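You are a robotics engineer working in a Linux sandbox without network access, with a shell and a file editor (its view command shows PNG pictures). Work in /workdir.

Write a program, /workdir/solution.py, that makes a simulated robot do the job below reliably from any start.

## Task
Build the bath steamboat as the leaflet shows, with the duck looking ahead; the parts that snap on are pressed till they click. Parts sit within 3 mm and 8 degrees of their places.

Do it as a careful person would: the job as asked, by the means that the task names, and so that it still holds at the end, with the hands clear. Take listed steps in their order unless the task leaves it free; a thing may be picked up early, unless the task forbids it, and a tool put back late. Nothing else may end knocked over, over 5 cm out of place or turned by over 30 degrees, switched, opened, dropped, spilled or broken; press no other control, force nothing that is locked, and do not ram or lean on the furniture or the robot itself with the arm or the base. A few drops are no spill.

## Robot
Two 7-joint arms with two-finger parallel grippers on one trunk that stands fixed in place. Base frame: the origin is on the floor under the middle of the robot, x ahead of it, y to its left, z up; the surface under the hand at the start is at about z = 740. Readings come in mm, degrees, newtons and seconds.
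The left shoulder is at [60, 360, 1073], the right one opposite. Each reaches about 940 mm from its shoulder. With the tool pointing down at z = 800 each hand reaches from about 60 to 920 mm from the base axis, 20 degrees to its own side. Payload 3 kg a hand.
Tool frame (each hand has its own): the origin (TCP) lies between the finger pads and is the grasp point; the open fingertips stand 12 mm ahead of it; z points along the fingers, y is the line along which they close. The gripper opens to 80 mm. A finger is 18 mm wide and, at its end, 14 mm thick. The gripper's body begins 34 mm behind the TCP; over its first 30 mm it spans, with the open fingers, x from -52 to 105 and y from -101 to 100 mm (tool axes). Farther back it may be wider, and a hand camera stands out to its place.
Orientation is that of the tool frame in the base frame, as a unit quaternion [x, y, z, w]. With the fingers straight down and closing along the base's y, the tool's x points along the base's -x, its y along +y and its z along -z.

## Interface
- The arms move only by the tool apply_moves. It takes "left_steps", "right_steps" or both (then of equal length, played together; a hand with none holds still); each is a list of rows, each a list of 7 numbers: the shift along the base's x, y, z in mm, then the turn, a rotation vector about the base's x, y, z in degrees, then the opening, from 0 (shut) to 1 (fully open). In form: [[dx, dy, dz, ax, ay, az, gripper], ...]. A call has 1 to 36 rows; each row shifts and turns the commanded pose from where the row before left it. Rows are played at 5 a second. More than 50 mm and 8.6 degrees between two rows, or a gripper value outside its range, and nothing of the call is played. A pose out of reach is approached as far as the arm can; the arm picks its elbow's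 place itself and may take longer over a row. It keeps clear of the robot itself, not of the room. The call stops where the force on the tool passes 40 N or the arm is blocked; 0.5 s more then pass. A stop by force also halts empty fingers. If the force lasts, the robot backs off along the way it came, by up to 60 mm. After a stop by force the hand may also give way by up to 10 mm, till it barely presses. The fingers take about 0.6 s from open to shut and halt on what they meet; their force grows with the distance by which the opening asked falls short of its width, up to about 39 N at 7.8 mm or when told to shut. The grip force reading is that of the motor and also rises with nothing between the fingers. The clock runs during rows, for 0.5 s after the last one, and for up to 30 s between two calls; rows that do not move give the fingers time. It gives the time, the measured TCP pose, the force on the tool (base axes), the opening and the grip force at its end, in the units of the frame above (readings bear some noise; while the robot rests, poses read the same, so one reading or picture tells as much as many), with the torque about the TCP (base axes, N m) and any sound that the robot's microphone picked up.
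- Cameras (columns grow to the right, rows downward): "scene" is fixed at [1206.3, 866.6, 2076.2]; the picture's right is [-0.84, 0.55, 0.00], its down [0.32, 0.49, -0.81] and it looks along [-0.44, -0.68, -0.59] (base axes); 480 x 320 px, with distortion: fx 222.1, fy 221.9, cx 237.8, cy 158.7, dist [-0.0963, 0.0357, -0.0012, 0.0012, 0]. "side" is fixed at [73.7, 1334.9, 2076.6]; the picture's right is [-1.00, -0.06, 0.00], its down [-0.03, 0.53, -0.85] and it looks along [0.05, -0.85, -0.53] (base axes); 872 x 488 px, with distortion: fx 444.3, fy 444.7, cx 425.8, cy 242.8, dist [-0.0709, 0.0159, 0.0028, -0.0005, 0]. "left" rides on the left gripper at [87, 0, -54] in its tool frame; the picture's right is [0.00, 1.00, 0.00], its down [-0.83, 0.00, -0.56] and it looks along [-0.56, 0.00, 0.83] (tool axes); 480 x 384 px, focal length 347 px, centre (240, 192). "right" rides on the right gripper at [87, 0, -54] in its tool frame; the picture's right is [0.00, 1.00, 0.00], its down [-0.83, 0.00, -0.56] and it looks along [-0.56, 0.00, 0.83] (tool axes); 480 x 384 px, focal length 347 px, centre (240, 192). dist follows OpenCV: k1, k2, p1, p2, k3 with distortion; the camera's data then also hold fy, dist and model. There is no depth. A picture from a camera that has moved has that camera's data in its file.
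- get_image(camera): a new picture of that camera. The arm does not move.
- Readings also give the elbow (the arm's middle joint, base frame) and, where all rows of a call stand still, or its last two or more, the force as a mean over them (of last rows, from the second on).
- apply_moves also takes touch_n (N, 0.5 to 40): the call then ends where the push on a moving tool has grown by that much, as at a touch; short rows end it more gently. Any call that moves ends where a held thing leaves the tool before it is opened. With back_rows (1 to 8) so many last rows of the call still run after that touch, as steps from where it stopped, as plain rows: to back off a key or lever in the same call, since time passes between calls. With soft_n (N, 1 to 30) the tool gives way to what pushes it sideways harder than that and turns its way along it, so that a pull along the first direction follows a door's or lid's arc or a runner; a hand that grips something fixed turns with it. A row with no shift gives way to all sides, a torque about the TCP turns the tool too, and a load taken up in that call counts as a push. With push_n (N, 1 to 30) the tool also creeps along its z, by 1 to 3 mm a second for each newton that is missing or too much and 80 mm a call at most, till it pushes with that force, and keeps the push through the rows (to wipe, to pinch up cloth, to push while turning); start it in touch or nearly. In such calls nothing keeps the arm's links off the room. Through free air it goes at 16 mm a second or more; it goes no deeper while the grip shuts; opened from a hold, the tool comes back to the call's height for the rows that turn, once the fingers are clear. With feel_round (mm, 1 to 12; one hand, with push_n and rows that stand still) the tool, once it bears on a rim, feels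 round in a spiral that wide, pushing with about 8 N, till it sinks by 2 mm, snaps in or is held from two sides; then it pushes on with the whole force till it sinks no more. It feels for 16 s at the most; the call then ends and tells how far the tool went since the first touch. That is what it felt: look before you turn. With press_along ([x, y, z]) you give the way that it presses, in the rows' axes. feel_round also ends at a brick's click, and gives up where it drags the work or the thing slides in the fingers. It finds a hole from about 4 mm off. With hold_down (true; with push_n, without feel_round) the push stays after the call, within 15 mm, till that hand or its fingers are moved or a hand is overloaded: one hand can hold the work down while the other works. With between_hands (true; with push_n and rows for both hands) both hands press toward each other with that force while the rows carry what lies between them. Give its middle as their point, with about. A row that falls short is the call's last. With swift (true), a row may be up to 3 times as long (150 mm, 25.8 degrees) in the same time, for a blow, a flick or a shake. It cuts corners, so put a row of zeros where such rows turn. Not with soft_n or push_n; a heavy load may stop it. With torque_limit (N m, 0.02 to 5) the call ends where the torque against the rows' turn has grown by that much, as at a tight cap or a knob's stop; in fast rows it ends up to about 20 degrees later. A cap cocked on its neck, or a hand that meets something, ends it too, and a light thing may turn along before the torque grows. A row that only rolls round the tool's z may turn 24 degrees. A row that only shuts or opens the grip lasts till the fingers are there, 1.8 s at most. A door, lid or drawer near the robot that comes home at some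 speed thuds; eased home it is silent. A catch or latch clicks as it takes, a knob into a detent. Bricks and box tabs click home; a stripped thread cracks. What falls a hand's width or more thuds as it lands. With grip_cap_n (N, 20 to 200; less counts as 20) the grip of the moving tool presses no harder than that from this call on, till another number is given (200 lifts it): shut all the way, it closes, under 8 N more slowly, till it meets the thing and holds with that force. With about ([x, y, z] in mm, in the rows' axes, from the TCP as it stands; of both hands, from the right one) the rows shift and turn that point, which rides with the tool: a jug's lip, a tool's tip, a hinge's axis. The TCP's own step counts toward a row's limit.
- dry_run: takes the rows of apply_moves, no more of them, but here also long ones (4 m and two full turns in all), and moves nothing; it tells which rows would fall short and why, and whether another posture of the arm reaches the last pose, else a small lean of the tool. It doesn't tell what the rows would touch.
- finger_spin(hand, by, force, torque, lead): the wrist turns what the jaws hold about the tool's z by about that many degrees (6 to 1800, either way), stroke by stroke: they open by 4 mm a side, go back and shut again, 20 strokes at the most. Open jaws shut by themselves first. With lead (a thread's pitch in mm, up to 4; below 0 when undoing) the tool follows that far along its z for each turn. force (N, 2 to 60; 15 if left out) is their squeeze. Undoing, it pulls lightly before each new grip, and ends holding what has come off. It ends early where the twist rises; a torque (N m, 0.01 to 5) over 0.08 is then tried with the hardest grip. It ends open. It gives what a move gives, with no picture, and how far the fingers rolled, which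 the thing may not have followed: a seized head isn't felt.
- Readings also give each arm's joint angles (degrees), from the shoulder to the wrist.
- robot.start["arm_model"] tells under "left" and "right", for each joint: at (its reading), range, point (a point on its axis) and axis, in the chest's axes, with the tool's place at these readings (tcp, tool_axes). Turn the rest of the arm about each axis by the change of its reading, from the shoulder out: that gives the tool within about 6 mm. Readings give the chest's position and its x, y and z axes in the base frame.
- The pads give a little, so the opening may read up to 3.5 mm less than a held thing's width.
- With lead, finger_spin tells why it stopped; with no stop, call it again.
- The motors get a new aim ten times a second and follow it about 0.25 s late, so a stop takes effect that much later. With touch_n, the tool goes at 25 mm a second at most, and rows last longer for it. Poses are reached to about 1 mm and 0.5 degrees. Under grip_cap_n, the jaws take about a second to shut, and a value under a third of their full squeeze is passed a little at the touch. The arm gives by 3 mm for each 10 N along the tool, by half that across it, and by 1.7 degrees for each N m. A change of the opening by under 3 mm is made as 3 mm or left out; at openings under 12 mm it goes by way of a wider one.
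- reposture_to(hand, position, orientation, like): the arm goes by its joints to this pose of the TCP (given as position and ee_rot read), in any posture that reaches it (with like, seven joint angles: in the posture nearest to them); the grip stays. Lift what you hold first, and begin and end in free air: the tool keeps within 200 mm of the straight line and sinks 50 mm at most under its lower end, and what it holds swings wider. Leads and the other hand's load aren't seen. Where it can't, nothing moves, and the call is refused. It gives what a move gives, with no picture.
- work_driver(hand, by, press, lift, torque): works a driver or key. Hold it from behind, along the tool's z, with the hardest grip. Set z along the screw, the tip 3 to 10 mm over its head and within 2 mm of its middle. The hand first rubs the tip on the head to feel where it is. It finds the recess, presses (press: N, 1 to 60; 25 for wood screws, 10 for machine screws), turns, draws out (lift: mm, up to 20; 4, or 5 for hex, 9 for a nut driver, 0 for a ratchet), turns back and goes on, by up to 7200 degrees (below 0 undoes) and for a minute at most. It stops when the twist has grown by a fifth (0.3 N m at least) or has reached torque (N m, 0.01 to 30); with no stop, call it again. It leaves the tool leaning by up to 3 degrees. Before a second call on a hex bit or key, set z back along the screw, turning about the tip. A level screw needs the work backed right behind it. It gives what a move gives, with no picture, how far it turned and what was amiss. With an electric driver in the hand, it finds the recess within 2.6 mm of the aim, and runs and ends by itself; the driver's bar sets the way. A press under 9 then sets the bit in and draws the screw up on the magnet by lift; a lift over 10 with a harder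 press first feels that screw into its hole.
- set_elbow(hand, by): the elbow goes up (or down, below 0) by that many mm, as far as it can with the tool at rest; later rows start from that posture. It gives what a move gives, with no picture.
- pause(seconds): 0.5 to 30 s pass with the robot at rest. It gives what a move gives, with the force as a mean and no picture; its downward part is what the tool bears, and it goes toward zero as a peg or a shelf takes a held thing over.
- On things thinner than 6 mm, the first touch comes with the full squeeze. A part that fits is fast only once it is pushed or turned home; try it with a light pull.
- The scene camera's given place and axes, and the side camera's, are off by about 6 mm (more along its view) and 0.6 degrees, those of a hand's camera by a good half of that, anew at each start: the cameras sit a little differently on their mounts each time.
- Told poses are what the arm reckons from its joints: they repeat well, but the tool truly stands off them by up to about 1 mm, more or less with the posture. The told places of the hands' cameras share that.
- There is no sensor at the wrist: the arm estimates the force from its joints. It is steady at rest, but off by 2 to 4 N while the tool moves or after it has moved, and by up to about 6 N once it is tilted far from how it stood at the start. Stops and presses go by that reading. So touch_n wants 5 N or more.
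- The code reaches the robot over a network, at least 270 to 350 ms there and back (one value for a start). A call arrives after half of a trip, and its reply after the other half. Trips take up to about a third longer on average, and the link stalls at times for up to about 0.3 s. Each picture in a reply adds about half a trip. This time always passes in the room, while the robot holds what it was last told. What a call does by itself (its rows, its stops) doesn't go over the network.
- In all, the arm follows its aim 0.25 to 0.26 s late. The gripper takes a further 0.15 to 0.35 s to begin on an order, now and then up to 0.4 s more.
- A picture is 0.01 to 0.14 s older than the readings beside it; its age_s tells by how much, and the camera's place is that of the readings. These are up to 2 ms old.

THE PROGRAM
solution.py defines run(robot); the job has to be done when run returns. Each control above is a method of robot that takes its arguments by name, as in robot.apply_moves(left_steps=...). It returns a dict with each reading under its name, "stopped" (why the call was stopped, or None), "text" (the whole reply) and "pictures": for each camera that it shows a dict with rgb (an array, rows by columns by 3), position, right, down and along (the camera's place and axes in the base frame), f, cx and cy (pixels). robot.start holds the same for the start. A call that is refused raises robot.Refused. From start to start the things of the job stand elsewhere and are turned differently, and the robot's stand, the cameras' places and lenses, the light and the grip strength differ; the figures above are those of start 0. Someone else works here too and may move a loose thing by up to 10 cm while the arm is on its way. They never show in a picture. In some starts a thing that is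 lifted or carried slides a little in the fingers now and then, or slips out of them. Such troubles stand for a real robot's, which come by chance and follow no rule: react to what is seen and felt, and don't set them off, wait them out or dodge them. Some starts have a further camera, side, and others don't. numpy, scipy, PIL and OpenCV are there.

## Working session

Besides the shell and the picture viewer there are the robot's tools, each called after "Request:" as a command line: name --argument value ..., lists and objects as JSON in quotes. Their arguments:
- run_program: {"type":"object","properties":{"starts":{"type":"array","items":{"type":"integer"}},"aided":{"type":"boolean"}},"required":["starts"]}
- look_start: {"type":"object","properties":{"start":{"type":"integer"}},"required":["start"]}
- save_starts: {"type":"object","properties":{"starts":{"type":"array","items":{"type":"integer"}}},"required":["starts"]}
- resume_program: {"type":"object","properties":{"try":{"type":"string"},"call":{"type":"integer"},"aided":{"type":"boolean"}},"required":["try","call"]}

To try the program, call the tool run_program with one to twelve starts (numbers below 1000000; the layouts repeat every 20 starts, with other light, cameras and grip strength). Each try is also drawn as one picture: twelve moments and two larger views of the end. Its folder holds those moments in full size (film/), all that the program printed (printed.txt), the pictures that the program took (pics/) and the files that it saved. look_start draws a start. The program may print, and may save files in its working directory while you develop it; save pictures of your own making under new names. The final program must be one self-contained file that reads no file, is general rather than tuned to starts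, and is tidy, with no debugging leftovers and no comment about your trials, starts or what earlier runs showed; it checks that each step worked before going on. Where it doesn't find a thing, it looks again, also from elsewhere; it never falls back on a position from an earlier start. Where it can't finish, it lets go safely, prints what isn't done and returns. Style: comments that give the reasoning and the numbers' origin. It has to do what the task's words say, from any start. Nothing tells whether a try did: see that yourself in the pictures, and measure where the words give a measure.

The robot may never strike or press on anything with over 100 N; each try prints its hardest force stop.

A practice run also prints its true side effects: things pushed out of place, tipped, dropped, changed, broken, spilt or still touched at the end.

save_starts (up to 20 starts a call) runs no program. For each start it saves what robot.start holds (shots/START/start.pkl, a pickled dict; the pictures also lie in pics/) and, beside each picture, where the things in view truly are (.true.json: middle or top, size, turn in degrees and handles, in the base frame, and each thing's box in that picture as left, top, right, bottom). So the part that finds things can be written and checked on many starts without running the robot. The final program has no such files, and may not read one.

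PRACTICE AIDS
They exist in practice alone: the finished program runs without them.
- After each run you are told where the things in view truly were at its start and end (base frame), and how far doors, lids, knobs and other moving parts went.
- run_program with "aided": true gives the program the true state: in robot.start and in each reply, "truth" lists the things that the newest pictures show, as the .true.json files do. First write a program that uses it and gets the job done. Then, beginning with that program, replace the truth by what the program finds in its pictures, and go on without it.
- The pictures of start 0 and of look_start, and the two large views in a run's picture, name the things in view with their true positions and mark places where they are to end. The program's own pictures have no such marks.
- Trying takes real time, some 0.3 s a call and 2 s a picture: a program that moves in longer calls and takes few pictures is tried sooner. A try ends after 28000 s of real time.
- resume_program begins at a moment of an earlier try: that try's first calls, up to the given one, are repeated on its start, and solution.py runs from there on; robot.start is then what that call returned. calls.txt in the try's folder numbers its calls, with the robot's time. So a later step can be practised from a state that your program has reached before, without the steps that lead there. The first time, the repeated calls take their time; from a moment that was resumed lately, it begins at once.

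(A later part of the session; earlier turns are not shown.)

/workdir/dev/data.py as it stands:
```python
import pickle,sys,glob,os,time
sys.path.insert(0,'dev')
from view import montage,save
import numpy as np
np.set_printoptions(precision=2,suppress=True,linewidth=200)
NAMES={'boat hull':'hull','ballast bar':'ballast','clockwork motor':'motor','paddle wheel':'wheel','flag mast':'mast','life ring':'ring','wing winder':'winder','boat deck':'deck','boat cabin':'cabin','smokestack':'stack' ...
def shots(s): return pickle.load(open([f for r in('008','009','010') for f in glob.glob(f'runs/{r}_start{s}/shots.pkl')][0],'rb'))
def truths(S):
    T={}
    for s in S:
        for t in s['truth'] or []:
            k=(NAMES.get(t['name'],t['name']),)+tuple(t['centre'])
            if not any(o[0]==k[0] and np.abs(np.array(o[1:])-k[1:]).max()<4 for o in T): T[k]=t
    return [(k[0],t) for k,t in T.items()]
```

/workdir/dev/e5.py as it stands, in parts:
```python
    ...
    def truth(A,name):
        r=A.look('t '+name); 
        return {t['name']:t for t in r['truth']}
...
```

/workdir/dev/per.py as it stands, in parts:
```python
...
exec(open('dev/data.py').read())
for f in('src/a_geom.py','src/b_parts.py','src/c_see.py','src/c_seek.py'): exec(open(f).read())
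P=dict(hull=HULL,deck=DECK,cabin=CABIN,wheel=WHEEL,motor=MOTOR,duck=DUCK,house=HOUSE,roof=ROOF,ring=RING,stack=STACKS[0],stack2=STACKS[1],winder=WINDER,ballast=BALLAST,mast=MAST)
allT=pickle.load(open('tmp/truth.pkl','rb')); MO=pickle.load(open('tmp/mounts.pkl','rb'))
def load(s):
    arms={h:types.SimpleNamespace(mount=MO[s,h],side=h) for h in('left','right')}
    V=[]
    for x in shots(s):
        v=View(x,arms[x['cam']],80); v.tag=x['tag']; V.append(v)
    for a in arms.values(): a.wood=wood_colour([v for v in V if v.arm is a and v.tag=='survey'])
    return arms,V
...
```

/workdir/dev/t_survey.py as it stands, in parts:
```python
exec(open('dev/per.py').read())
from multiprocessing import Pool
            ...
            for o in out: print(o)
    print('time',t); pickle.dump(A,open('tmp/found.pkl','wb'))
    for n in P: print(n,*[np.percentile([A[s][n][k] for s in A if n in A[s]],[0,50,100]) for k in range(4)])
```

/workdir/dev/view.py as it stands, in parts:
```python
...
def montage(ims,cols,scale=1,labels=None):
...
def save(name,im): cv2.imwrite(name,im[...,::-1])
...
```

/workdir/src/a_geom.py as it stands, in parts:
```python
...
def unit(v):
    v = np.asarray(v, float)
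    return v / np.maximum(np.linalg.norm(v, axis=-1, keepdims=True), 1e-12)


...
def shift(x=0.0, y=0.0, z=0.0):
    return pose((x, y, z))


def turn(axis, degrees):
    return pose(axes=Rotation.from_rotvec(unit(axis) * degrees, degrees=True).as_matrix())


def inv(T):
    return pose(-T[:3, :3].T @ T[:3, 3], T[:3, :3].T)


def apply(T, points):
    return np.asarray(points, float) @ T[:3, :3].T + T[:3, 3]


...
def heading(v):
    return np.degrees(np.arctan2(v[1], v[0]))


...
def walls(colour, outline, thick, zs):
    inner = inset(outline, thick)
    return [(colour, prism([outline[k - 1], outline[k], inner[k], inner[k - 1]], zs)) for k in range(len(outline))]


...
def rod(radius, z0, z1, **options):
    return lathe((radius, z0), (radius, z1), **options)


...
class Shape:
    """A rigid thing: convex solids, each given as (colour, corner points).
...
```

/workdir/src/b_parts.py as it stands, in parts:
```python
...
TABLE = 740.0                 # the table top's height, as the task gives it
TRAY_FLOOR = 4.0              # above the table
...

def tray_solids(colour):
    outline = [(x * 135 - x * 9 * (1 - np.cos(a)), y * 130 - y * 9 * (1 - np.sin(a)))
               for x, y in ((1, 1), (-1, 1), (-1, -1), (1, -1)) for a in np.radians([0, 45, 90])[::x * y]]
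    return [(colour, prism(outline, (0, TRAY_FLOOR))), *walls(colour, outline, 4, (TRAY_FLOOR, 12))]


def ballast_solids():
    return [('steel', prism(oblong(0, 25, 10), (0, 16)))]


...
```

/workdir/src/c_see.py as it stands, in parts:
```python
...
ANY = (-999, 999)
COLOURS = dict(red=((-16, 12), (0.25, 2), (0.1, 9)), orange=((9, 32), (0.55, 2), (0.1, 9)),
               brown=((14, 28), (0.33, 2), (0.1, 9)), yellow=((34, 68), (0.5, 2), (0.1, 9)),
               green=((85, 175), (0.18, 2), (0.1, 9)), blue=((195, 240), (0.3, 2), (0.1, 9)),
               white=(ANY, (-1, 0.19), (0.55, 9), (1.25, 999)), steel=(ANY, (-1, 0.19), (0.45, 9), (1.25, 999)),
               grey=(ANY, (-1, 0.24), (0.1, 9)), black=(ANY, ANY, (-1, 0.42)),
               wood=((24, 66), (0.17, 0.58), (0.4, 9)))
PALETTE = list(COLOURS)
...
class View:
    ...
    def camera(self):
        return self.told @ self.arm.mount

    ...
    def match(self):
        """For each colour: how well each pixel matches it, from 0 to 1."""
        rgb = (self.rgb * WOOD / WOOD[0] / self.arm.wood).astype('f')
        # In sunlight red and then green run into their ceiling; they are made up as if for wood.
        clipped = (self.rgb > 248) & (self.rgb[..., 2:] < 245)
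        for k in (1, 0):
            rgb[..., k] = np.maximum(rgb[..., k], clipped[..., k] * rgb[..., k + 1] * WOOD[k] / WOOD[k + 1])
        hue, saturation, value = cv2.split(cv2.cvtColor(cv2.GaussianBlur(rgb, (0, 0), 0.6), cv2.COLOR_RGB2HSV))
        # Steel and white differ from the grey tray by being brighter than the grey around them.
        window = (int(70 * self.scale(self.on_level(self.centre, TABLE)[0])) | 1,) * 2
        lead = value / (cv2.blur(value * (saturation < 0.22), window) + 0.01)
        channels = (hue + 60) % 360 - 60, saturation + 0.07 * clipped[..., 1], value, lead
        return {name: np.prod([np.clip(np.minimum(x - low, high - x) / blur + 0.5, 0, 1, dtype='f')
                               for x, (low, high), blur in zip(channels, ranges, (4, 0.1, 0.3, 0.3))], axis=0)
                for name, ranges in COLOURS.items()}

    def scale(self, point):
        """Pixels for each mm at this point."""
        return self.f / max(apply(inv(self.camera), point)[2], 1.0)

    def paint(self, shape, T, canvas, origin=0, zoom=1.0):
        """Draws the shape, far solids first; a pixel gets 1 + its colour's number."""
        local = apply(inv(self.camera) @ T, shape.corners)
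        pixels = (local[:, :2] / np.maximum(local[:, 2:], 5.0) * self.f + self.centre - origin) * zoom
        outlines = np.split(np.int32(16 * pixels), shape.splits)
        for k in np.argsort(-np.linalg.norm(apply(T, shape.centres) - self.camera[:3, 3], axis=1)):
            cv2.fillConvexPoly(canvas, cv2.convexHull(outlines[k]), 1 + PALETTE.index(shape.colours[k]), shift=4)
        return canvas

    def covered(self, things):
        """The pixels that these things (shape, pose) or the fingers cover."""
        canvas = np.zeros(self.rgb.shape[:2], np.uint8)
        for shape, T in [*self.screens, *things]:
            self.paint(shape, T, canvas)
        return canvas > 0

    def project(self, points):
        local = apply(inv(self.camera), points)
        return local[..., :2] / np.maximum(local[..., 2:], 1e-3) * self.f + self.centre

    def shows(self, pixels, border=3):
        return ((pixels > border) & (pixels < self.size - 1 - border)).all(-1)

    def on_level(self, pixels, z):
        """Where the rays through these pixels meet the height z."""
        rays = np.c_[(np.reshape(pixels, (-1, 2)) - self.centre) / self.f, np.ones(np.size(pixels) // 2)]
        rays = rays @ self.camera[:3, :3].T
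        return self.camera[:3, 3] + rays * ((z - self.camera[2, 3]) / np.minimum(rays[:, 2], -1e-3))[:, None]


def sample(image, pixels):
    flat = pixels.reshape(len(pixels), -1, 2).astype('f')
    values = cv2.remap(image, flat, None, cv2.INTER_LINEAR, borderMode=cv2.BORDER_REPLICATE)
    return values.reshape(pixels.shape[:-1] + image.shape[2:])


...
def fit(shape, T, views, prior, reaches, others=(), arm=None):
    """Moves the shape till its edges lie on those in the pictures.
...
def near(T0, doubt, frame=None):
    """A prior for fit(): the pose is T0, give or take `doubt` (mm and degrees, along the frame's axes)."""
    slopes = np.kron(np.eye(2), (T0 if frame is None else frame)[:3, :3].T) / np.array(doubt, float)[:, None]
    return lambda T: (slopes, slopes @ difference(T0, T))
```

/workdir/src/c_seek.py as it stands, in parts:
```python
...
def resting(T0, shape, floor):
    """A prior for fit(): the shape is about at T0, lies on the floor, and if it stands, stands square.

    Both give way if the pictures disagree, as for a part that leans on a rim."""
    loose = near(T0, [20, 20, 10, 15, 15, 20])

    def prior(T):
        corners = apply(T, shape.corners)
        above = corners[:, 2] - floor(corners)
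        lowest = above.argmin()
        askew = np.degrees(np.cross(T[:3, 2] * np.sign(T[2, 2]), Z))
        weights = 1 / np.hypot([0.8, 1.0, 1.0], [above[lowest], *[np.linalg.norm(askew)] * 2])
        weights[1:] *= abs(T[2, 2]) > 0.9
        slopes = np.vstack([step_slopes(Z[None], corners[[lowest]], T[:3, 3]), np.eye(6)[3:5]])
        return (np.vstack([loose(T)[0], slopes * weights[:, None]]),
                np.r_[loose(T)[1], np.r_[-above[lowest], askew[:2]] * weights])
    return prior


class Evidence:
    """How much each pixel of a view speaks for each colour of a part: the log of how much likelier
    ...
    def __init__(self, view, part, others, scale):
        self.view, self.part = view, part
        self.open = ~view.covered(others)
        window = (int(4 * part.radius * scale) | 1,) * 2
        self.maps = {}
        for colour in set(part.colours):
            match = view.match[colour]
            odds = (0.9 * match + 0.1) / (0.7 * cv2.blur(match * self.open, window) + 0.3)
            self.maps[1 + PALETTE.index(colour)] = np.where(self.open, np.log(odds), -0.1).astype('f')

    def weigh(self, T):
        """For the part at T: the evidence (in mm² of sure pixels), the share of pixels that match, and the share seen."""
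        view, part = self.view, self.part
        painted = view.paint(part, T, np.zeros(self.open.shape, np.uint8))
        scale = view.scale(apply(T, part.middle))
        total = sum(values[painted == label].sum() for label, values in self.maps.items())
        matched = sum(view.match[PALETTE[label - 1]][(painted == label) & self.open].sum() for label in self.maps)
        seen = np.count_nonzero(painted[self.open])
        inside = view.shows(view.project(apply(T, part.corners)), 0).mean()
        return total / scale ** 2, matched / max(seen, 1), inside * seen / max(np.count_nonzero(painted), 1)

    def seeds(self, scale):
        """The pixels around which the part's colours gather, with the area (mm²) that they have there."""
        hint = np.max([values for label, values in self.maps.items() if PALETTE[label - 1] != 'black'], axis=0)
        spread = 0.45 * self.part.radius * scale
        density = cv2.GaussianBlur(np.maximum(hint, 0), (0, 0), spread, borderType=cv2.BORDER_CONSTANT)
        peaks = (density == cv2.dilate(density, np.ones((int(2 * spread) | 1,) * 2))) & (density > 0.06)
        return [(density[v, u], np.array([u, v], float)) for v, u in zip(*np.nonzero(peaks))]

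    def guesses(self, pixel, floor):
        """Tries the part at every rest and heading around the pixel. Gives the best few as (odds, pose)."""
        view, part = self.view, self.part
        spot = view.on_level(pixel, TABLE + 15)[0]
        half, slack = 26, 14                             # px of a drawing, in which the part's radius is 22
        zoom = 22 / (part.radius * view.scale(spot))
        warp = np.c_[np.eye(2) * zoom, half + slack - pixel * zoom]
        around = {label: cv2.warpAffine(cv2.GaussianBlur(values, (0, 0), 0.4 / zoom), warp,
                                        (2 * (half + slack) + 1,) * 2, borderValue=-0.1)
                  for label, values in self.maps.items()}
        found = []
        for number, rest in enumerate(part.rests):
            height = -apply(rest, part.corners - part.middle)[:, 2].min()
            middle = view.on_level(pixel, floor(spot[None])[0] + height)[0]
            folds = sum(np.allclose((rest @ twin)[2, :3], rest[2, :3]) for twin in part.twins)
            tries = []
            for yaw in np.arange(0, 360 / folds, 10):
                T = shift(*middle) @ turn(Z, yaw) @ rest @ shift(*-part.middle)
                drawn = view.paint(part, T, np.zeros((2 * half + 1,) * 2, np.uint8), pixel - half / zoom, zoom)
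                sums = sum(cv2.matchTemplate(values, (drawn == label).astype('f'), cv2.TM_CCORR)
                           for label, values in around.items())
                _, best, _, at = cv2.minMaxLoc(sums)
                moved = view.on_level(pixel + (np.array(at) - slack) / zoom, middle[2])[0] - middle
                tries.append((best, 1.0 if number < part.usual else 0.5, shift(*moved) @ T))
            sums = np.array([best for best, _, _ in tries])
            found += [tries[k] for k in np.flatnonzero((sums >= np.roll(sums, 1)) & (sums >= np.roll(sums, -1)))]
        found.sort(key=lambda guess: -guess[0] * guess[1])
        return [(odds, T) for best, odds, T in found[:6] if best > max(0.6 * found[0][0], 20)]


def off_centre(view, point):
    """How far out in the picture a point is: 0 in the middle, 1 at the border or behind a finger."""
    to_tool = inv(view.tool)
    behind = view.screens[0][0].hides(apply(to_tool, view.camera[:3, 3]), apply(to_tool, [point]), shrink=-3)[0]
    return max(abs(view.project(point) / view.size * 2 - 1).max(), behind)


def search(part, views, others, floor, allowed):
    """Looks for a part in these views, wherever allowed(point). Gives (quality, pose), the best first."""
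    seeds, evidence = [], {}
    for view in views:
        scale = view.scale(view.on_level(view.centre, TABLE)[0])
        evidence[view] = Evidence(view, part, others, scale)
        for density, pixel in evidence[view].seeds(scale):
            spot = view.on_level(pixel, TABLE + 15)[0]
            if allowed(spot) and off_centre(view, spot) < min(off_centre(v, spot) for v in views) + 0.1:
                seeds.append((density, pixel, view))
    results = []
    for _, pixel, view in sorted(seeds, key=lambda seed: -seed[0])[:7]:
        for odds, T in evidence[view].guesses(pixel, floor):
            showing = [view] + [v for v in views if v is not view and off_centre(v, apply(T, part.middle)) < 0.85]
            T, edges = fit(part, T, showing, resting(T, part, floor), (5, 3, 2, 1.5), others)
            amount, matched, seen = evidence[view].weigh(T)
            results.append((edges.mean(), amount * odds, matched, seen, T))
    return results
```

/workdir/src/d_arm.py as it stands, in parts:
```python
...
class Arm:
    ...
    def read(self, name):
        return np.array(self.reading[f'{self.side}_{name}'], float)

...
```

View /workdir/tmp/v.png

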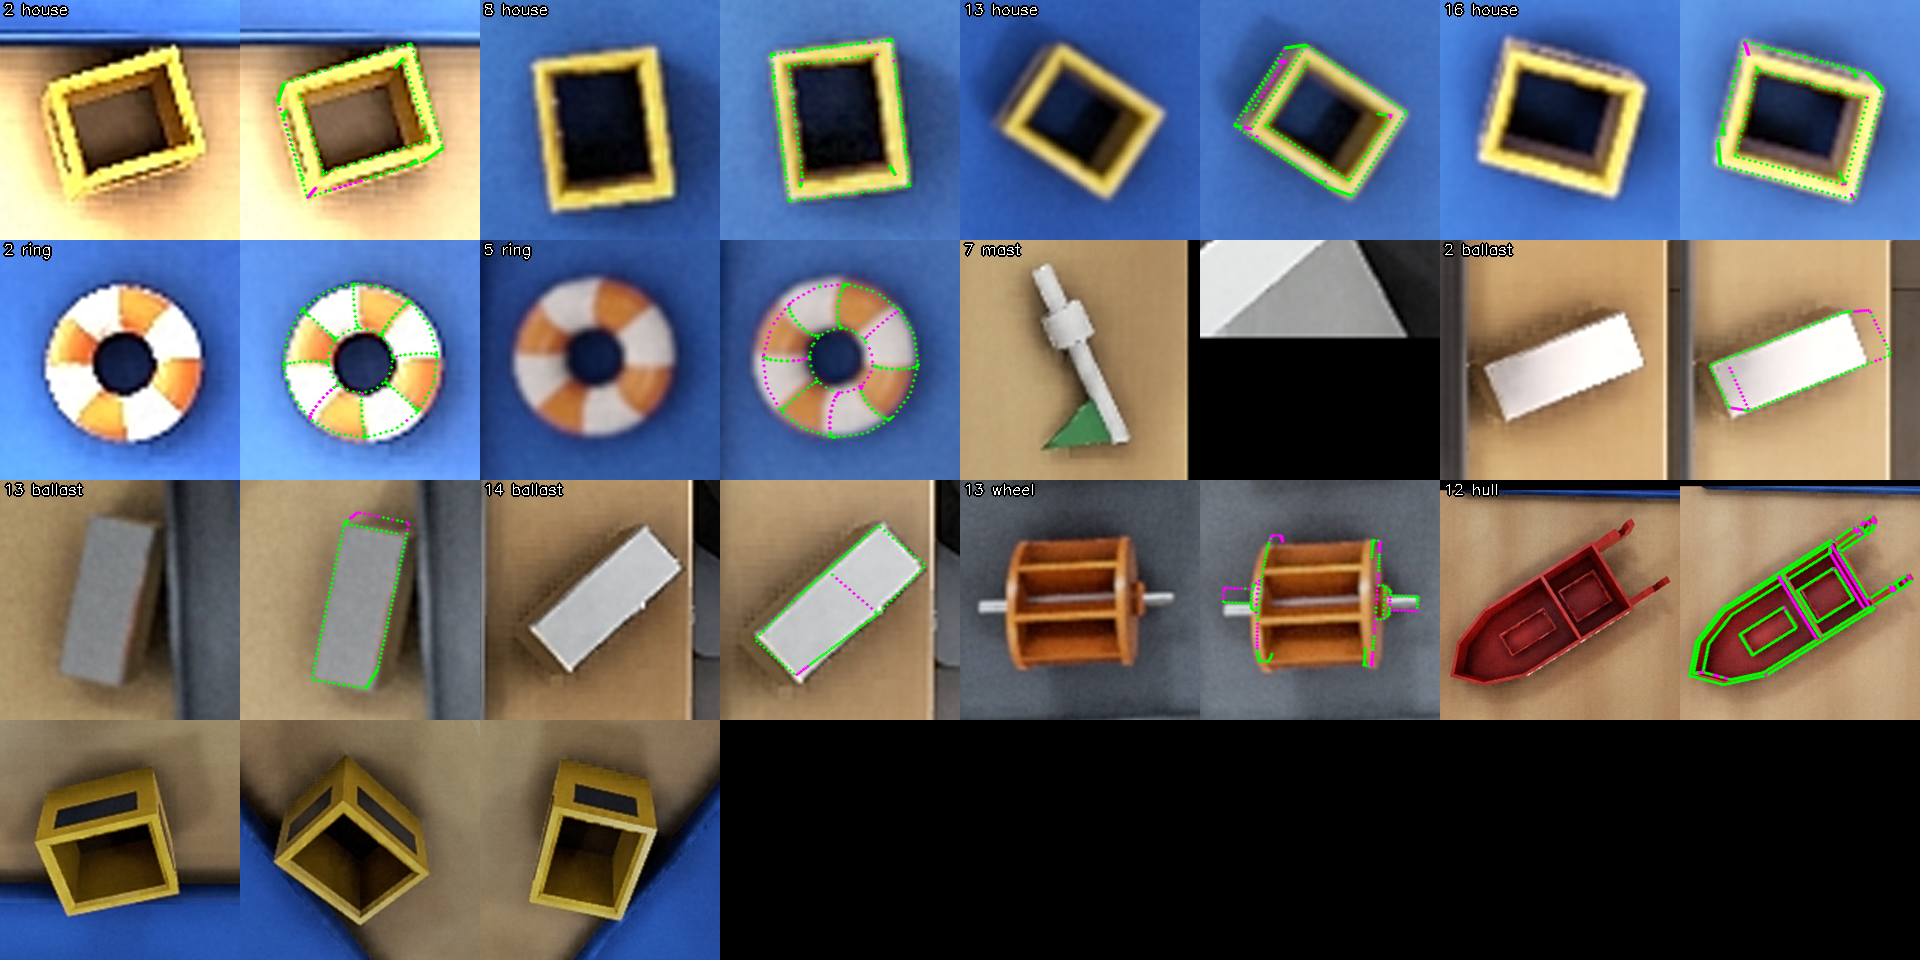

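```bash
cd /workdir && python - <<'E'
c=open('src/c_see.py').read()
i=c.index("    def paint("); j=c.index("    def project(")
c=c[:i]+'''    def paint(self, things, size=None, origin=0, zoom=1.0):
        """Draws things (shape, pose), far solids first; a pixel gets 1 + its colour's number.

        This is done three times as fine, since a polygon's border pixels are all filled."""
        canvas = np.zeros(3 * np.array(size or self.rgb.shape[:2]), np.uint8)
        for shape, T in things:
            local = apply(inv(self.camera) @ T, shape.corners)
            pixels = (local[:, :2] / np.maximum(local[:, 2:], 5.0) * self.f + self.centre - origin) * zoom
            outlines = np.split(np.int32(16 * (3 * pixels + 1)), shape.splits)
            for k in np.argsort(-np.linalg.norm(apply(T, shape.centres) - self.camera[:3, 3], axis=1)):
                cv2.fillConvexPoly(canvas, cv2.convexHull(outlines[k]), 1 + PALETTE.index(shape.colours[k]), shift=4)
        return canvas[1::3, 1::3]

'''+c[j:]
c=c.replace("orange=((9, 32), (0.55, 2)","orange=((9, 35), (0.5, 2)")
open('src/c_see.py','w').write(c)
s=open('src/c_seek.py').read()
s=s.replace("self.open = ~view.covered(others)","self.open = cv2.dilate(view.paint([*view.screens, *others]), np.ones((3, 3))) == 0")
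s=s.replace("view.paint(part, T, np.zeros(self.open.shape, np.uint8))","view.paint([(part, T)])")
s=s.replace("view.paint(part, T, np.zeros((2 * half + 1,) * 2, np.uint8), pixel","view.paint([(part, T)], (2 * half + 1,) * 2, pixel")
s=s.replace('''            odds = (0.9 * match + 0.1) / (0.7''','''            stray = 0.25 if colour == 'steel' else 0.1           # steel may mirror anything
            odds = ((1 - stray) * match + stray) / (0.7''')
s=s.replace('''        askew = np.degrees(np.cross(T[:3, 2] * np.sign(T[2, 2]), Z))
''','''        axis = T[:3, 2]
        stands = abs(axis[2]) > 0.9
        askew = np.degrees(np.cross(axis, unit(axis * (Z if stands else X + Y))))
''').replace("weights[1:] *= abs(T[2, 2]) > 0.9","weights[1:] *= stands or shape.round")
s=s.replace("and if it stands, stands square.","and is level if it stands or can roll.")
s=s.replace("else 0.5, shift","else 0.35, shift")
s=s.replace("resting(T, part, floor), (5, 3, 2, 1.5), others)","resting(T, part, floor), (3 + part.radius / 12, 4, 2.5, 1.5), others)")
open('src/c_seek.py','w').write(s)
E
OMP_NUM_THREADS=1 OPENBLAS_NUM_THREADS=1 python dev/t_survey.py "range(20)" | grep -v "stack       "; python -c "
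import pickle
T=pickle.load(open('tmp/truth.pkl','rb'))
print([(s,t['centre'][:2],t['yaw']) for s in T for n,t in T[s] if n=='leaflet'])"
```

```text
1 ballast BAD | e0.40 a 797 m0.88 d249.9 y  91 t 17/0 | e0.35 a 804 m0.87 d257.6 y  94 t 19/0
2 house   BAD | e0.66 a 293 m0.57 d  1.0 y   0 t  1/0 | e0.66 a 242 m0.73 d  1.0 y   1 t178/0
2 ring none
5 ring none
5 ballast BAD | e0.39 a1000 m0.96 d265.1 y  90 t  0/0 | e0.33 a 573 m0.65 d211.3 y  95 t  0/0
7 ballast BAD | e0.33 a 661 m0.64 d945.9 y  67 t  0/0 | e0.28 a 831 m0.88 d 73.9 y  70 t  0/0
7 mast    BAD | e0.43 a  81 m0.76 d508.5 y -15 t176/95 | e0.52 a  43 m0.61 d486.3 y 157 t180/95
8 house   BAD | e0.74 a 617 m0.76 d  6.4 y   0 t  1/0 | e0.73 a 277 m0.82 d  2.3 y   0 t178/0
10 ballast BAD | e0.38 a 578 m0.71 d114.1 y  91 t  0/0 | e0.31 a 817 m0.86 d247.3 y  91 t  0/0
12 ballast BAD | e0.40 a 839 m0.85 d976.1 y  90 t  0/0 | e0.38 a 598 m0.59 d122.9 y  91 t  0/0
13 house   BAD | e0.70 a 306 m0.59 d  1.3 y  -0 t  2/0 | e0.69 a 171 m0.64 d  1.5 y   0 t177/0
13 ballast BAD | e0.33 a 956 m0.89 d290.5 y 101 t  0/0 | e0.39 a 658 m0.59 d106.9 y 104 t  0/0
17 house   BAD | e0.76 a 607 m0.75 d 10.2 y  -0 t  2/0 | e0.72 a 287 m0.83 d  1.2 y  -0 t179/0
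18 ballast BAD | e0.37 a 968 m0.86 d267.5 y  90 t  0/0 | e0.33 a 747 m0.80 d 55.0 y  90 t  0/0
time 12.787965059280396
hull [0.67 0.71 0.72] [12824.69 14412.04 14904.06] [0.93 0.95 0.97] [0.75 1.   1.  ]
deck [0.67 0.69 0.71] [8021.24 8275.39 8380.5 ] [0.99 1.   1.  ] [1. 1. 1.]
cabin [0.66 0.71 0.74] [2855.23 3428.97 3691.15] [0.84 0.97 0.99] [0.97 1.   1.  ]
wheel [0.7  0.73 0.74] [1205.51 1984.49 2375.78] [0.7  0.85 0.93] [0.82 1.   1.  ]
motor [0.66 0.71 0.75] [1194.1  1260.49 1431.38] [0.97 0.98 0.99] [1. 1. 1.]
duck [0.63 0.7  0.73] [371.07 693.41 956.53] [0.69 0.84 0.93] [0.87 1.   1.  ]
house [0.66 0.72 0.76] [292.74 538.18 843.34] [0.57 0.71 0.8 ] [1. 1. 1.]
roof [0.64 0.72 0.74] [1020.9  1102.38 1285.25] [0.88 0.91 0.97] [1. 1. 1.]
ring [0.7  0.74 0.75] [421.12 534.39 586.76] [0.72 0.78 0.82] [1. 1. 1.]
stack [0.68 0.73 0.75] [703.86 793.56 917.24] [0.88 0.92 0.98] [0.84 1.   1.  ]
stack2 [0.67 0.72 0.76] [512.35 741.81 897.27] [0.77 0.89 0.98] [1. 1. 1.]
winder [0.67 0.7  0.75] [224.95 545.01 612.13] [0.68 0.96 1.  ] [1. 1. 1.]
ballast [0.33 0.64 0.76] [ 577.75  764.73 1000.35] [0.64 0.86 0.96] [0.99 1.   1.  ]
mast [0.43 0.72 0.75] [ 80.85 728.57 854.56] [0.74 0.91 0.96] [1. 1. 1.]
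[(0, [995.0, -13.0], -91.0), (1, [997.0, -71.0], -89.0), (2, [993.0, 121.0], -96.0), (3, [981.0, -11.0], -85.0), (4, [1040.0, -86.0], -90.0), (5, [1003.0, -188.0], -88.0), (6, [1005.0, 9.0], -92.0), (7, [998.0, 116.0], -99.0), (8, [978.0, -61.0], -89.0), (9, [1001.0, -45.0], -89.0), (10, [1055.0, 132.0], -79.0), (11, [1007.0, 70.0], -92.0), (12, [996.0, 153.0], -94.0), (13, [990.0, 40.0], -90.0), (14, [973.0, -7.0], -89.0), (15, [977.0, 37.0], -94.0), (16, [997.0, -81.0], -96.0), (17, [1006.0, -90.0], -88.0), (18, [981.0, -32.0], -88.0), (19, [993.0, -75.0], -87.0)]
```

```bash
cd /workdir && cat > tmp/t2.py <<'E'
exec(open('dev/per.py').read())
A=pickle.load(open('tmp/found.pkl','rb'))
ims=[];lab=[]
for s,n in [(1,'ballast'),(5,'ballast'),(2,'ring'),(5,'ring'),(7,'mast'),(13,'ballast')]:
    arms,V=load(s); t=[t for k,t in allT[s] if k==n][0]; c=np.array(t['centre'])
    v=min([v for v in V if v.tag=='survey'],key=lambda v:off_centre(v,c))
    others=[(P[k],A[s][k][-1]) for k in list(P)[:list(P).index(n)] if k in A[s]]
    sc=v.scale(v.on_level(v.centre,TABLE)[0]); e=Evidence(v,P[n],others,sc)
    m=np.max(list(e.maps.values()),0); im=np.dstack([np.uint8(np.clip(m*90+128,0,255))]*3)
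    for d,p in e.seeds(sc): cv2.putText(im,f'{d:.2f}',tuple(np.int32(p)),0,.45,(255,0,0))
    ims+=[v.rgb,im]; lab+=[f'{s} {n}','']
save('tmp/v.png',montage(ims,4,1,lab))
E
python tmp/t2.py
```

```text
(no output)
```

View /workdir/tmp/v.png

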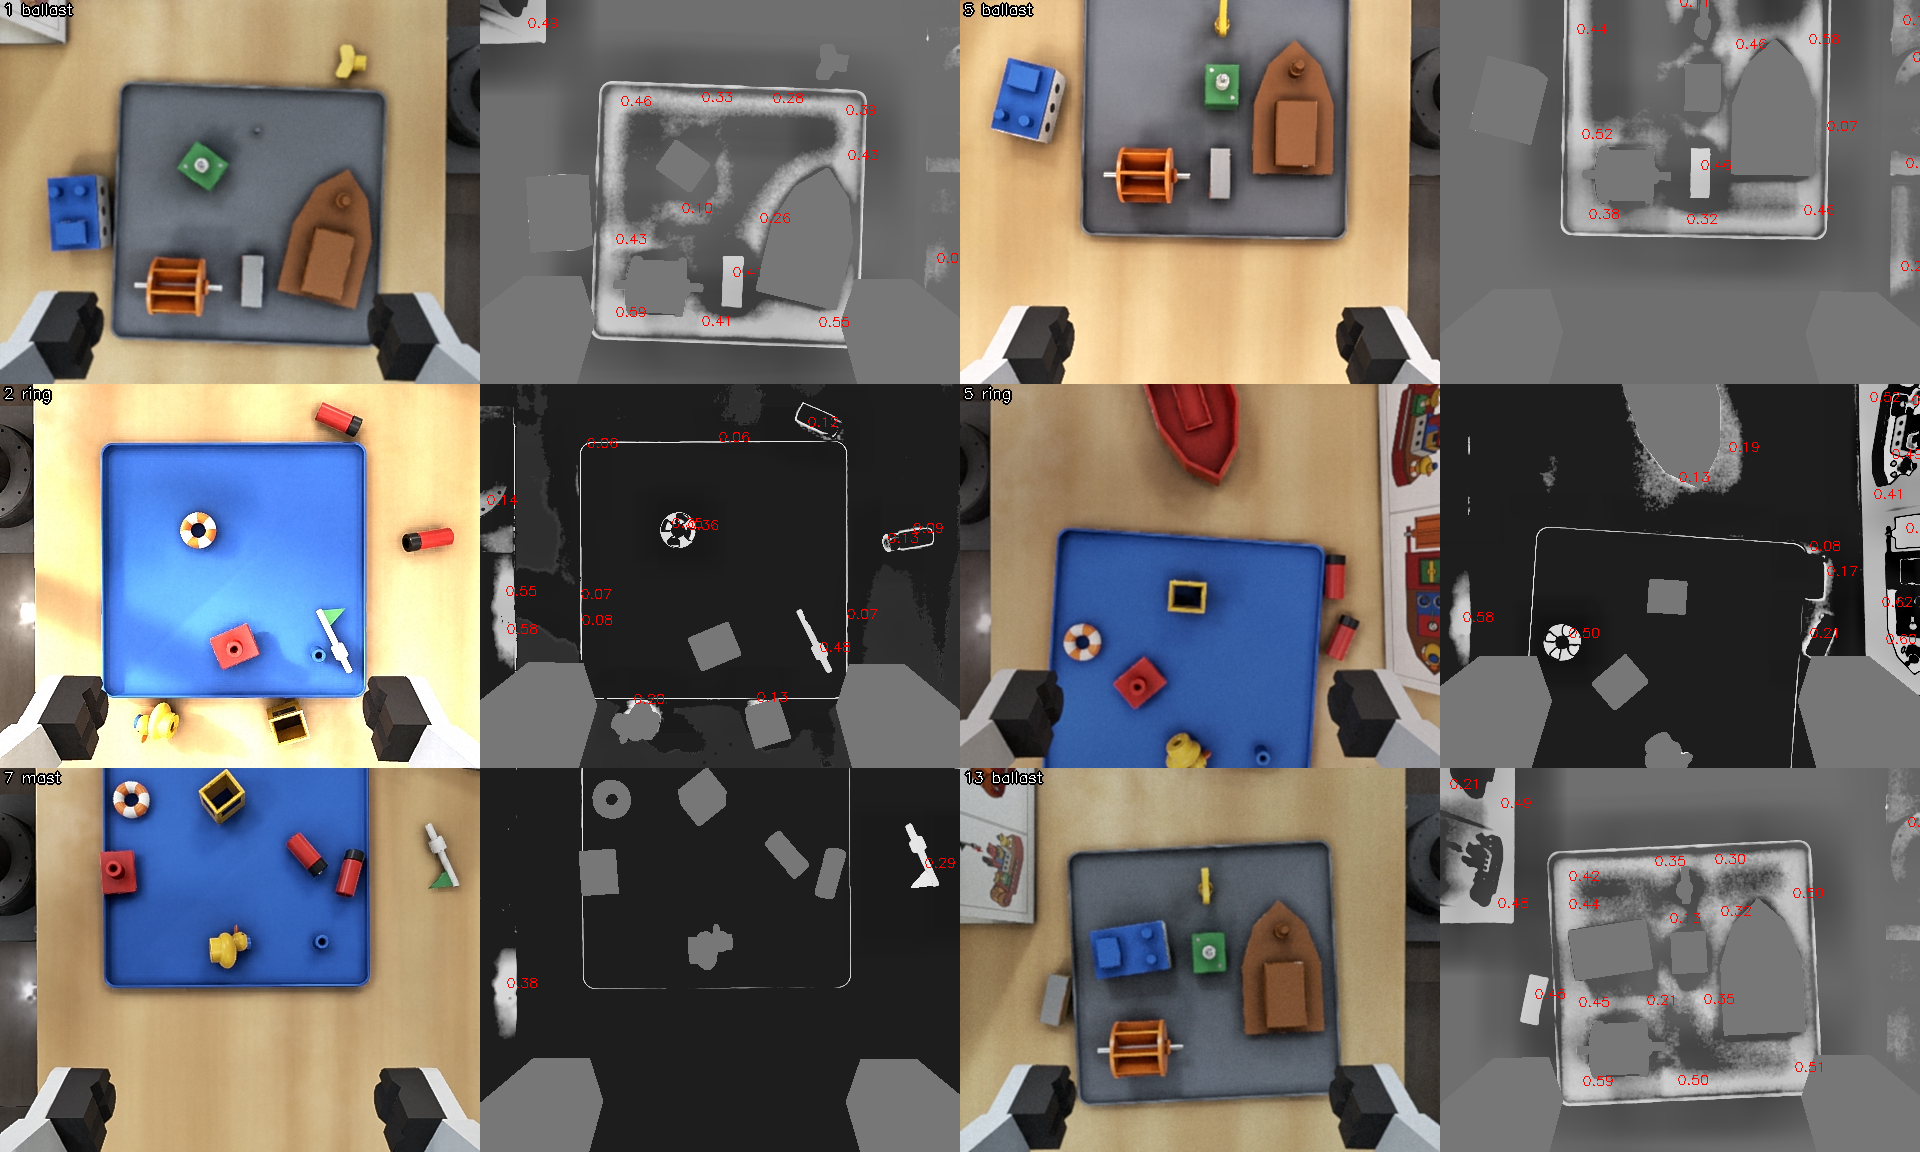

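```bash
cd /workdir && python - <<'E'
c=open('src/c_see.py').read()
c=c.replace('''        lead = value / (cv2.blur(value * (saturation < 0.22), window) + 0.01)
''','''        grey = np.float32(saturation < 0.22)
        lead = value * (cv2.blur(grey, window) + 0.3) / (cv2.blur(value * grey, window) + 0.12)
''')
c=c.replace("wood=((24, 66), (0.17, 0.58), (0.4, 9)))","wood=((24, 66), (0.23, 0.58), (0.5, 9)))").replace("(1.25, 999)","(1.2, 999)")
c=c.replace("(4, 0.1, 0.3, 0.3)","(4, 0.1, 0.3, 0.2)")
open('src/c_see.py','w').write(c)
s=open('src/c_seek.py').read()
i=s.index("    def seeds("); j=s.index("    def guesses(")
s=s[:i]+'''    def seeds(self, scale):
        """The pixels around which the part's colours gather, as (strength, pixel). All of them beat one alone."""
        spread = 0.45 * self.part.radius * scale
        density = sum(np.sqrt(cv2.GaussianBlur(np.maximum(values, 0), (0, 0), spread, borderType=cv2.BORDER_CONSTANT))
                      for label, values in self.maps.items() if PALETTE[label - 1] != 'black')
        peaks = (density == cv2.dilate(density, np.ones((int(3 * spread) | 1,) * 2))) & (density > 0.3)
        return [(density[v, u], np.array([u, v], float)) for v, u in zip(*np.nonzero(peaks))]

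'''+s[j:]
s=s.replace("[:7]:","[:12]:")
open('src/c_seek.py','w').write(s)
b=open('src/b_parts.py').read()
i=b.index("def tray_solids"); j=b.index("def ballast_solids")
b=b[:i]+'''def rim_solids(colour):
    outline = [(x * 135 - x * 9 * (1 - np.cos(a)), y * 130 - y * 9 * (1 - np.sin(a)))
               for x, y in ((1, 1), (-1, 1), (-1, -1), (1, -1)) for a in np.radians([0, 45, 90])[::x * y]]
    return walls(colour, outline, 4, (0, 12))


'''+b[j:]
b+='''
# The trays' rims, each with the peg or socket that it has for a part to stand on.
TRAYS = dict(grey=Shape([*rim_solids('grey'), ('grey', rod(3, 4, 14, at=(-5, -85)))], spacing=4),
             blue=Shape([*rim_solids('blue'), ('blue', rod(7.5, 4, 18.5, at=(85, -85)))], spacing=4))
'''
open('src/b_parts.py','w').write(b)
E
cat > src/c_table.py <<'E'


# ======================================================================================
# The table and what stands on it
# ======================================================================================

class Grid:
    """A map of the arms' reach on the table; its rows run along x, its columns along y."""
    LOW, HIGH = np.array([340, -820]), np.array([1160, 820])

    def __init__(self, cell):
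        self.cell, self.size = cell, tuple((self.HIGH - self.LOW) // cell)

    def index(self, points):
        at = np.clip(np.rint((np.asarray(points)[..., :2] - self.LOW) / self.cell), 0, np.subtract(self.size, 1))
        return at[..., 0].astype(int), at[..., 1].astype(int)

    def points(self, z):
        xy = np.moveaxis(np.indices(self.size), 0, -1) * self.cell + self.LOW
        return np.dstack([xy, np.full(self.size, z)])

    def polygon(self, points):
        """The cells inside the convex hull of these points."""
        outline = cv2.convexHull(np.int32(16 * (points[:, 1::-1] - self.LOW[::-1]) / self.cell))
        return cv2.fillConvexPoly(np.zeros(self.size, np.uint8), outline, 1, shift=4) > 0

    def disc(self, radius):
        return cv2.getStructuringElement(cv2.MORPH_ELLIPSE, (2 * round(radius / self.cell) + 1,) * 2)

    def grown(self, mask, by):
        return (cv2.dilate if by > 0 else cv2.erode)(np.uint8(mask), self.disc(abs(by))) > 0


COARSE, FINE = Grid(4), Grid(1)


class Table:
    """What stays put: the table top, the two trays, and tall things at the back such as the leaflet."""

    def __init__(self, views):
        wood, seen, *floors = self._plan_views(views, ['wood', None, *TRAYS])
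        self.trays = [self._find_tray(views, rim, colour, wood) for rim, colour in zip(TRAYS.values(), floors)]
        outlines = [apply(T, rim.corners) for rim, T in self.trays]
        trays = COARSE.polygon(outlines[0]) | COARSE.polygon(outlines[1])
        places = COARSE.points(TABLE)
        _, patches, sizes, _ = cv2.connectedComponentsWithStats(np.uint8(COARSE.grown((wood > 0.5) | trays, -8)))
        top = places[patches == 1 + sizes[1:, cv2.CC_STAT_AREA].argmax()]
        self.top = COARSE.polygon(np.vstack([top, top + 300 * X]))
        # Whatever is big, not wood and runs on out of sight is taken to rise like the leaflet: at 70 degrees.
        strange = COARSE.grown(COARSE.grown(self.top & (wood < 0.5) & (seen > 0.5) & ~trays, -16), 16)
        _, patches = cv2.connectedComponents(np.uint8(strange))
        beyond = COARSE.grown((seen < 0.5) & (places[..., 0] > np.vstack(outlines)[:, 0].max()), 8)
        self.tall = np.maximum.accumulate(strange & np.isin(patches, patches[beyond]))
        rise = np.cumsum(self.tall, 0) * COARSE.cell * np.tan(np.radians(70))
        rise = cv2.dilate(np.minimum(rise, 280).astype('f'), np.ones((1, 9)))
        self.heights = TABLE + cv2.resize(rise, FINE.size[::-1], interpolation=cv2.INTER_NEAREST)
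        for rim, T in self.trays:
            self.heights[FINE.polygon(apply(T, rim.corners))] = TABLE + TRAY_FLOOR
            raise_heights(self.heights, rim, T)
        # Things are put down only on bare table that is well in sight, not far from the trays.
        self.bare = self.top & ~trays & ~self.tall & COARSE.grown(COARSE.polygon(np.vstack(outlines)), 56)

    @staticmethod
    def _plan_views(views, colours):
        """Maps of these colours (None: of what is seen at all), each place from the view most nearly above it."""
        places = COARSE.points(TABLE + TRAY_FLOOR)
        maps, nearest = np.zeros((len(colours), *COARSE.size), 'f'), np.full(COARSE.size, np.inf)
        for view in views:
            pixels = view.project(places)
            distance = np.linalg.norm(places - view.camera[:3, 3], axis=2)
            better = view.shows(pixels) & (sample(view.paint(view.screens), pixels) == 0) & (distance < nearest)
            nearest[better] = distance[better]
            for plan, colour in zip(maps, colours):
                plan[better] = sample(cv2.blur(view.match[colour], (3, 3)), pixels)[better] if colour else 1
        return maps

    @staticmethod
    def _find_tray(views, rim, colour, wood):
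        """The tray is where its colour lies inside its outline, and wood outside."""
        guesses, across = [], np.moveaxis(np.indices((121, 121)) - 60, 0, -1) * COARSE.cell
        for yaw in range(-45, 45, 2):
            out = (abs(across @ turn(Z, yaw)[:2, :2]) - rim.corners.max(0)[:2]).max(2)
            score = (cv2.filter2D(colour, -1, np.float32(abs(out + 12) < 12), borderType=cv2.BORDER_CONSTANT)
                     + cv2.filter2D(wood, -1, np.float32(abs(out - 12) < 12), borderType=cv2.BORDER_CONSTANT))
            guesses.append((score.max(), yaw, COARSE.points(TABLE).reshape(-1, 3)[score.argmax()]))
        _, yaw, place = max(guesses, key=lambda guess: guess[0])
        T = shift(*place) @ turn(Z, yaw)
        views = sorted(views, key=lambda view: off_centre(view, place))[:3]
        return rim, fit(rim, T, views, near(T, [20, 20, 0.5, 0.1, 0.1, 5]), (10, 6, 3, 2))[0]

    def floor(self, points):
        """The height of the table, or of a tray's floor, under these points."""
        on_tray = [(abs(apply(inv(T), points)[:, :2]) < rim.corners.max(0)[:2] - 2).all(1) for rim, T in self.trays]
        return TABLE + TRAY_FLOOR * np.any(on_tray, axis=0)

    def holds(self, point):
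        """Whether a part can lie here."""
        return self.top[COARSE.index(point)] and not self.tall[COARSE.index(point)]


def raise_heights(heights, shape, T):
    """Enters the upper side of a shape into a map of heights."""
    planes = shape.planes @ inv(T)
    for solid, faces in zip(shape.solids, np.split(planes, shape.plane_start[1:])):
        corners = apply(T, solid)
        (i0, i1), (j0, j1) = FINE.index([corners.min(0) - 1, corners.max(0) + 1])
        xy = np.moveaxis(np.mgrid[i0:i1 + 1, j0:j1 + 1], 0, -1) + FINE.LOW
        roofs = faces[faces[:, 2] > 0.05]
        top = np.minimum((-(xy @ roofs[:, :2].T + roofs[:, 3]) / roofs[:, 2]).min(2), corners[:, 2].max())
        sides = ConvexHull(corners[:, :2]).equations
        inside = (xy @ sides[:, :2].T + sides[:, 2]).max(2) < 0.3
        patch = heights[i0:i1 + 1, j0:j1 + 1]
        patch[inside] = np.maximum(patch, np.maximum(top, corners[:, 2].min()))[inside]
E
sed -i "s#'src/c_seek.py')#'src/c_seek.py','src/c_table.py')#" dev/per.py
cat > tmp/t2.py <<'E'
exec(open('dev/per.py').read())
ims=[];lab=[]
for s in range(20):
    arms,V=load(s); SV=[v for v in V if v.tag=='survey']; t=time.time(); tb=Table(SV); t=time.time()-t
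    tr=[[x for n,x in allT[s] if n==k+' tray'][0] for k in TRAYS]
    print(s,f'{t:.1f}s',*[np.r_[T[:2,3]-x['centre'][:2],heading(T[:3,0])-x['yaw']-90].round(1) for (r,T),x in zip(tb.trays,tr)])
    m=tb._plan_views(SV,['wood','blue','grey'])
    im=np.uint8(np.dstack([m[0]*200+m[2]*100,m[0]*170+m[2]*100,m[0]*100+m[1]*250+m[2]*100]).clip(0,255))
    im=cv2.resize(im,None,fx=1.2,fy=1.2)
    for mask,c in((tb.top,(0,255,0)),(tb.tall,(255,0,0)),(tb.bare,(255,255,255))):
        cv2.drawContours(im,cv2.findContours(cv2.resize(np.uint8(mask),im.shape[1::-1]),cv2.RETR_LIST,cv2.CHAIN_APPROX_NONE)[0],-1,c,1)
    lf=[x for n,x in allT[s] if n=='leaflet'][0]; c=apply(shift(*lf['centre'])@turn(Z,lf['yaw']),[(-210,-96,0),(210,-96,0),(210,96,0),(-210,96,0)])
    cv2.polylines(im,[np.int32((c[:,1::-1]-Grid.LOW[::-1])*.3)],True,(0,255,255))
    ims.append(np.ascontiguousarray(im[::-1,::-1])); lab.append(s)
save('tmp/v.png',montage(ims,4,1,lab))
E
python tmp/t2.py
```

```text
0 1.2s [-0.3  0.9 -0. ] [ 1.3  0.4 -0. ]
1 1.3s [ 0.3 -0.6  0.7] [-0.9 -0.9  0.1]
2 1.3s [ 1.8  0.6 -0.4] [ 2.8 -1.8  0.2]
3 1.2s [0.8 0.2 0.2] [-0.5 -3.2  0.1]
4 1.1s [-0.4 -0.5 -0.2] [-0.4  1.6 -0.1]
5 1.1s [-0.6  0.3 -0.2] [-0.3  0.3  0.4]
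6 1.1s [-2.2  0.8  0.2] [ 3.1  0.1 -0.1]
7 1.1s [ 0.7 -1.2  0.4] [2.4 0.5 0.1]
8 1.2s [ 1.5 -0.1 -0.1] [ 1.  -2.2 -0.2]
9 1.3s [ 1.1  0.1 -0.4] [ 1.1 -1.3  0.1]
10 1.2s [-1.1  0.1  0.3] [-0.2 -0.5 -0.2]
11 1.1s [-1.  -1.5  0.2] [ 1.4 -0.5 -0. ]
12 1.1s [0.5 1.6 0.5] [-2.   0.2  0.2]
13 1.1s [ 2.1  1.3 -0.4] [-0.6  0.4 -0.6]
14 1.1s [1.2 1.  0.3] [ 0.2 -0.8 -0.1]
15 1.1s [-1.3  1.4 -0. ] [ 2.  -0.3 -0.1]
16 1.2s [-0.9 -0.4 -0. ] [ 2.   0.4 -0.1]
17 1.2s [-2.4 -0.7 -0. ] [-0.2 -1.  -0.3]
18 1.2s [0.9 0.7 0.1] [3.  1.9 0.2]
19 1.2s [ 0.3 -0.6 -0.3] [ 2.1  0.3 -0.2]
```

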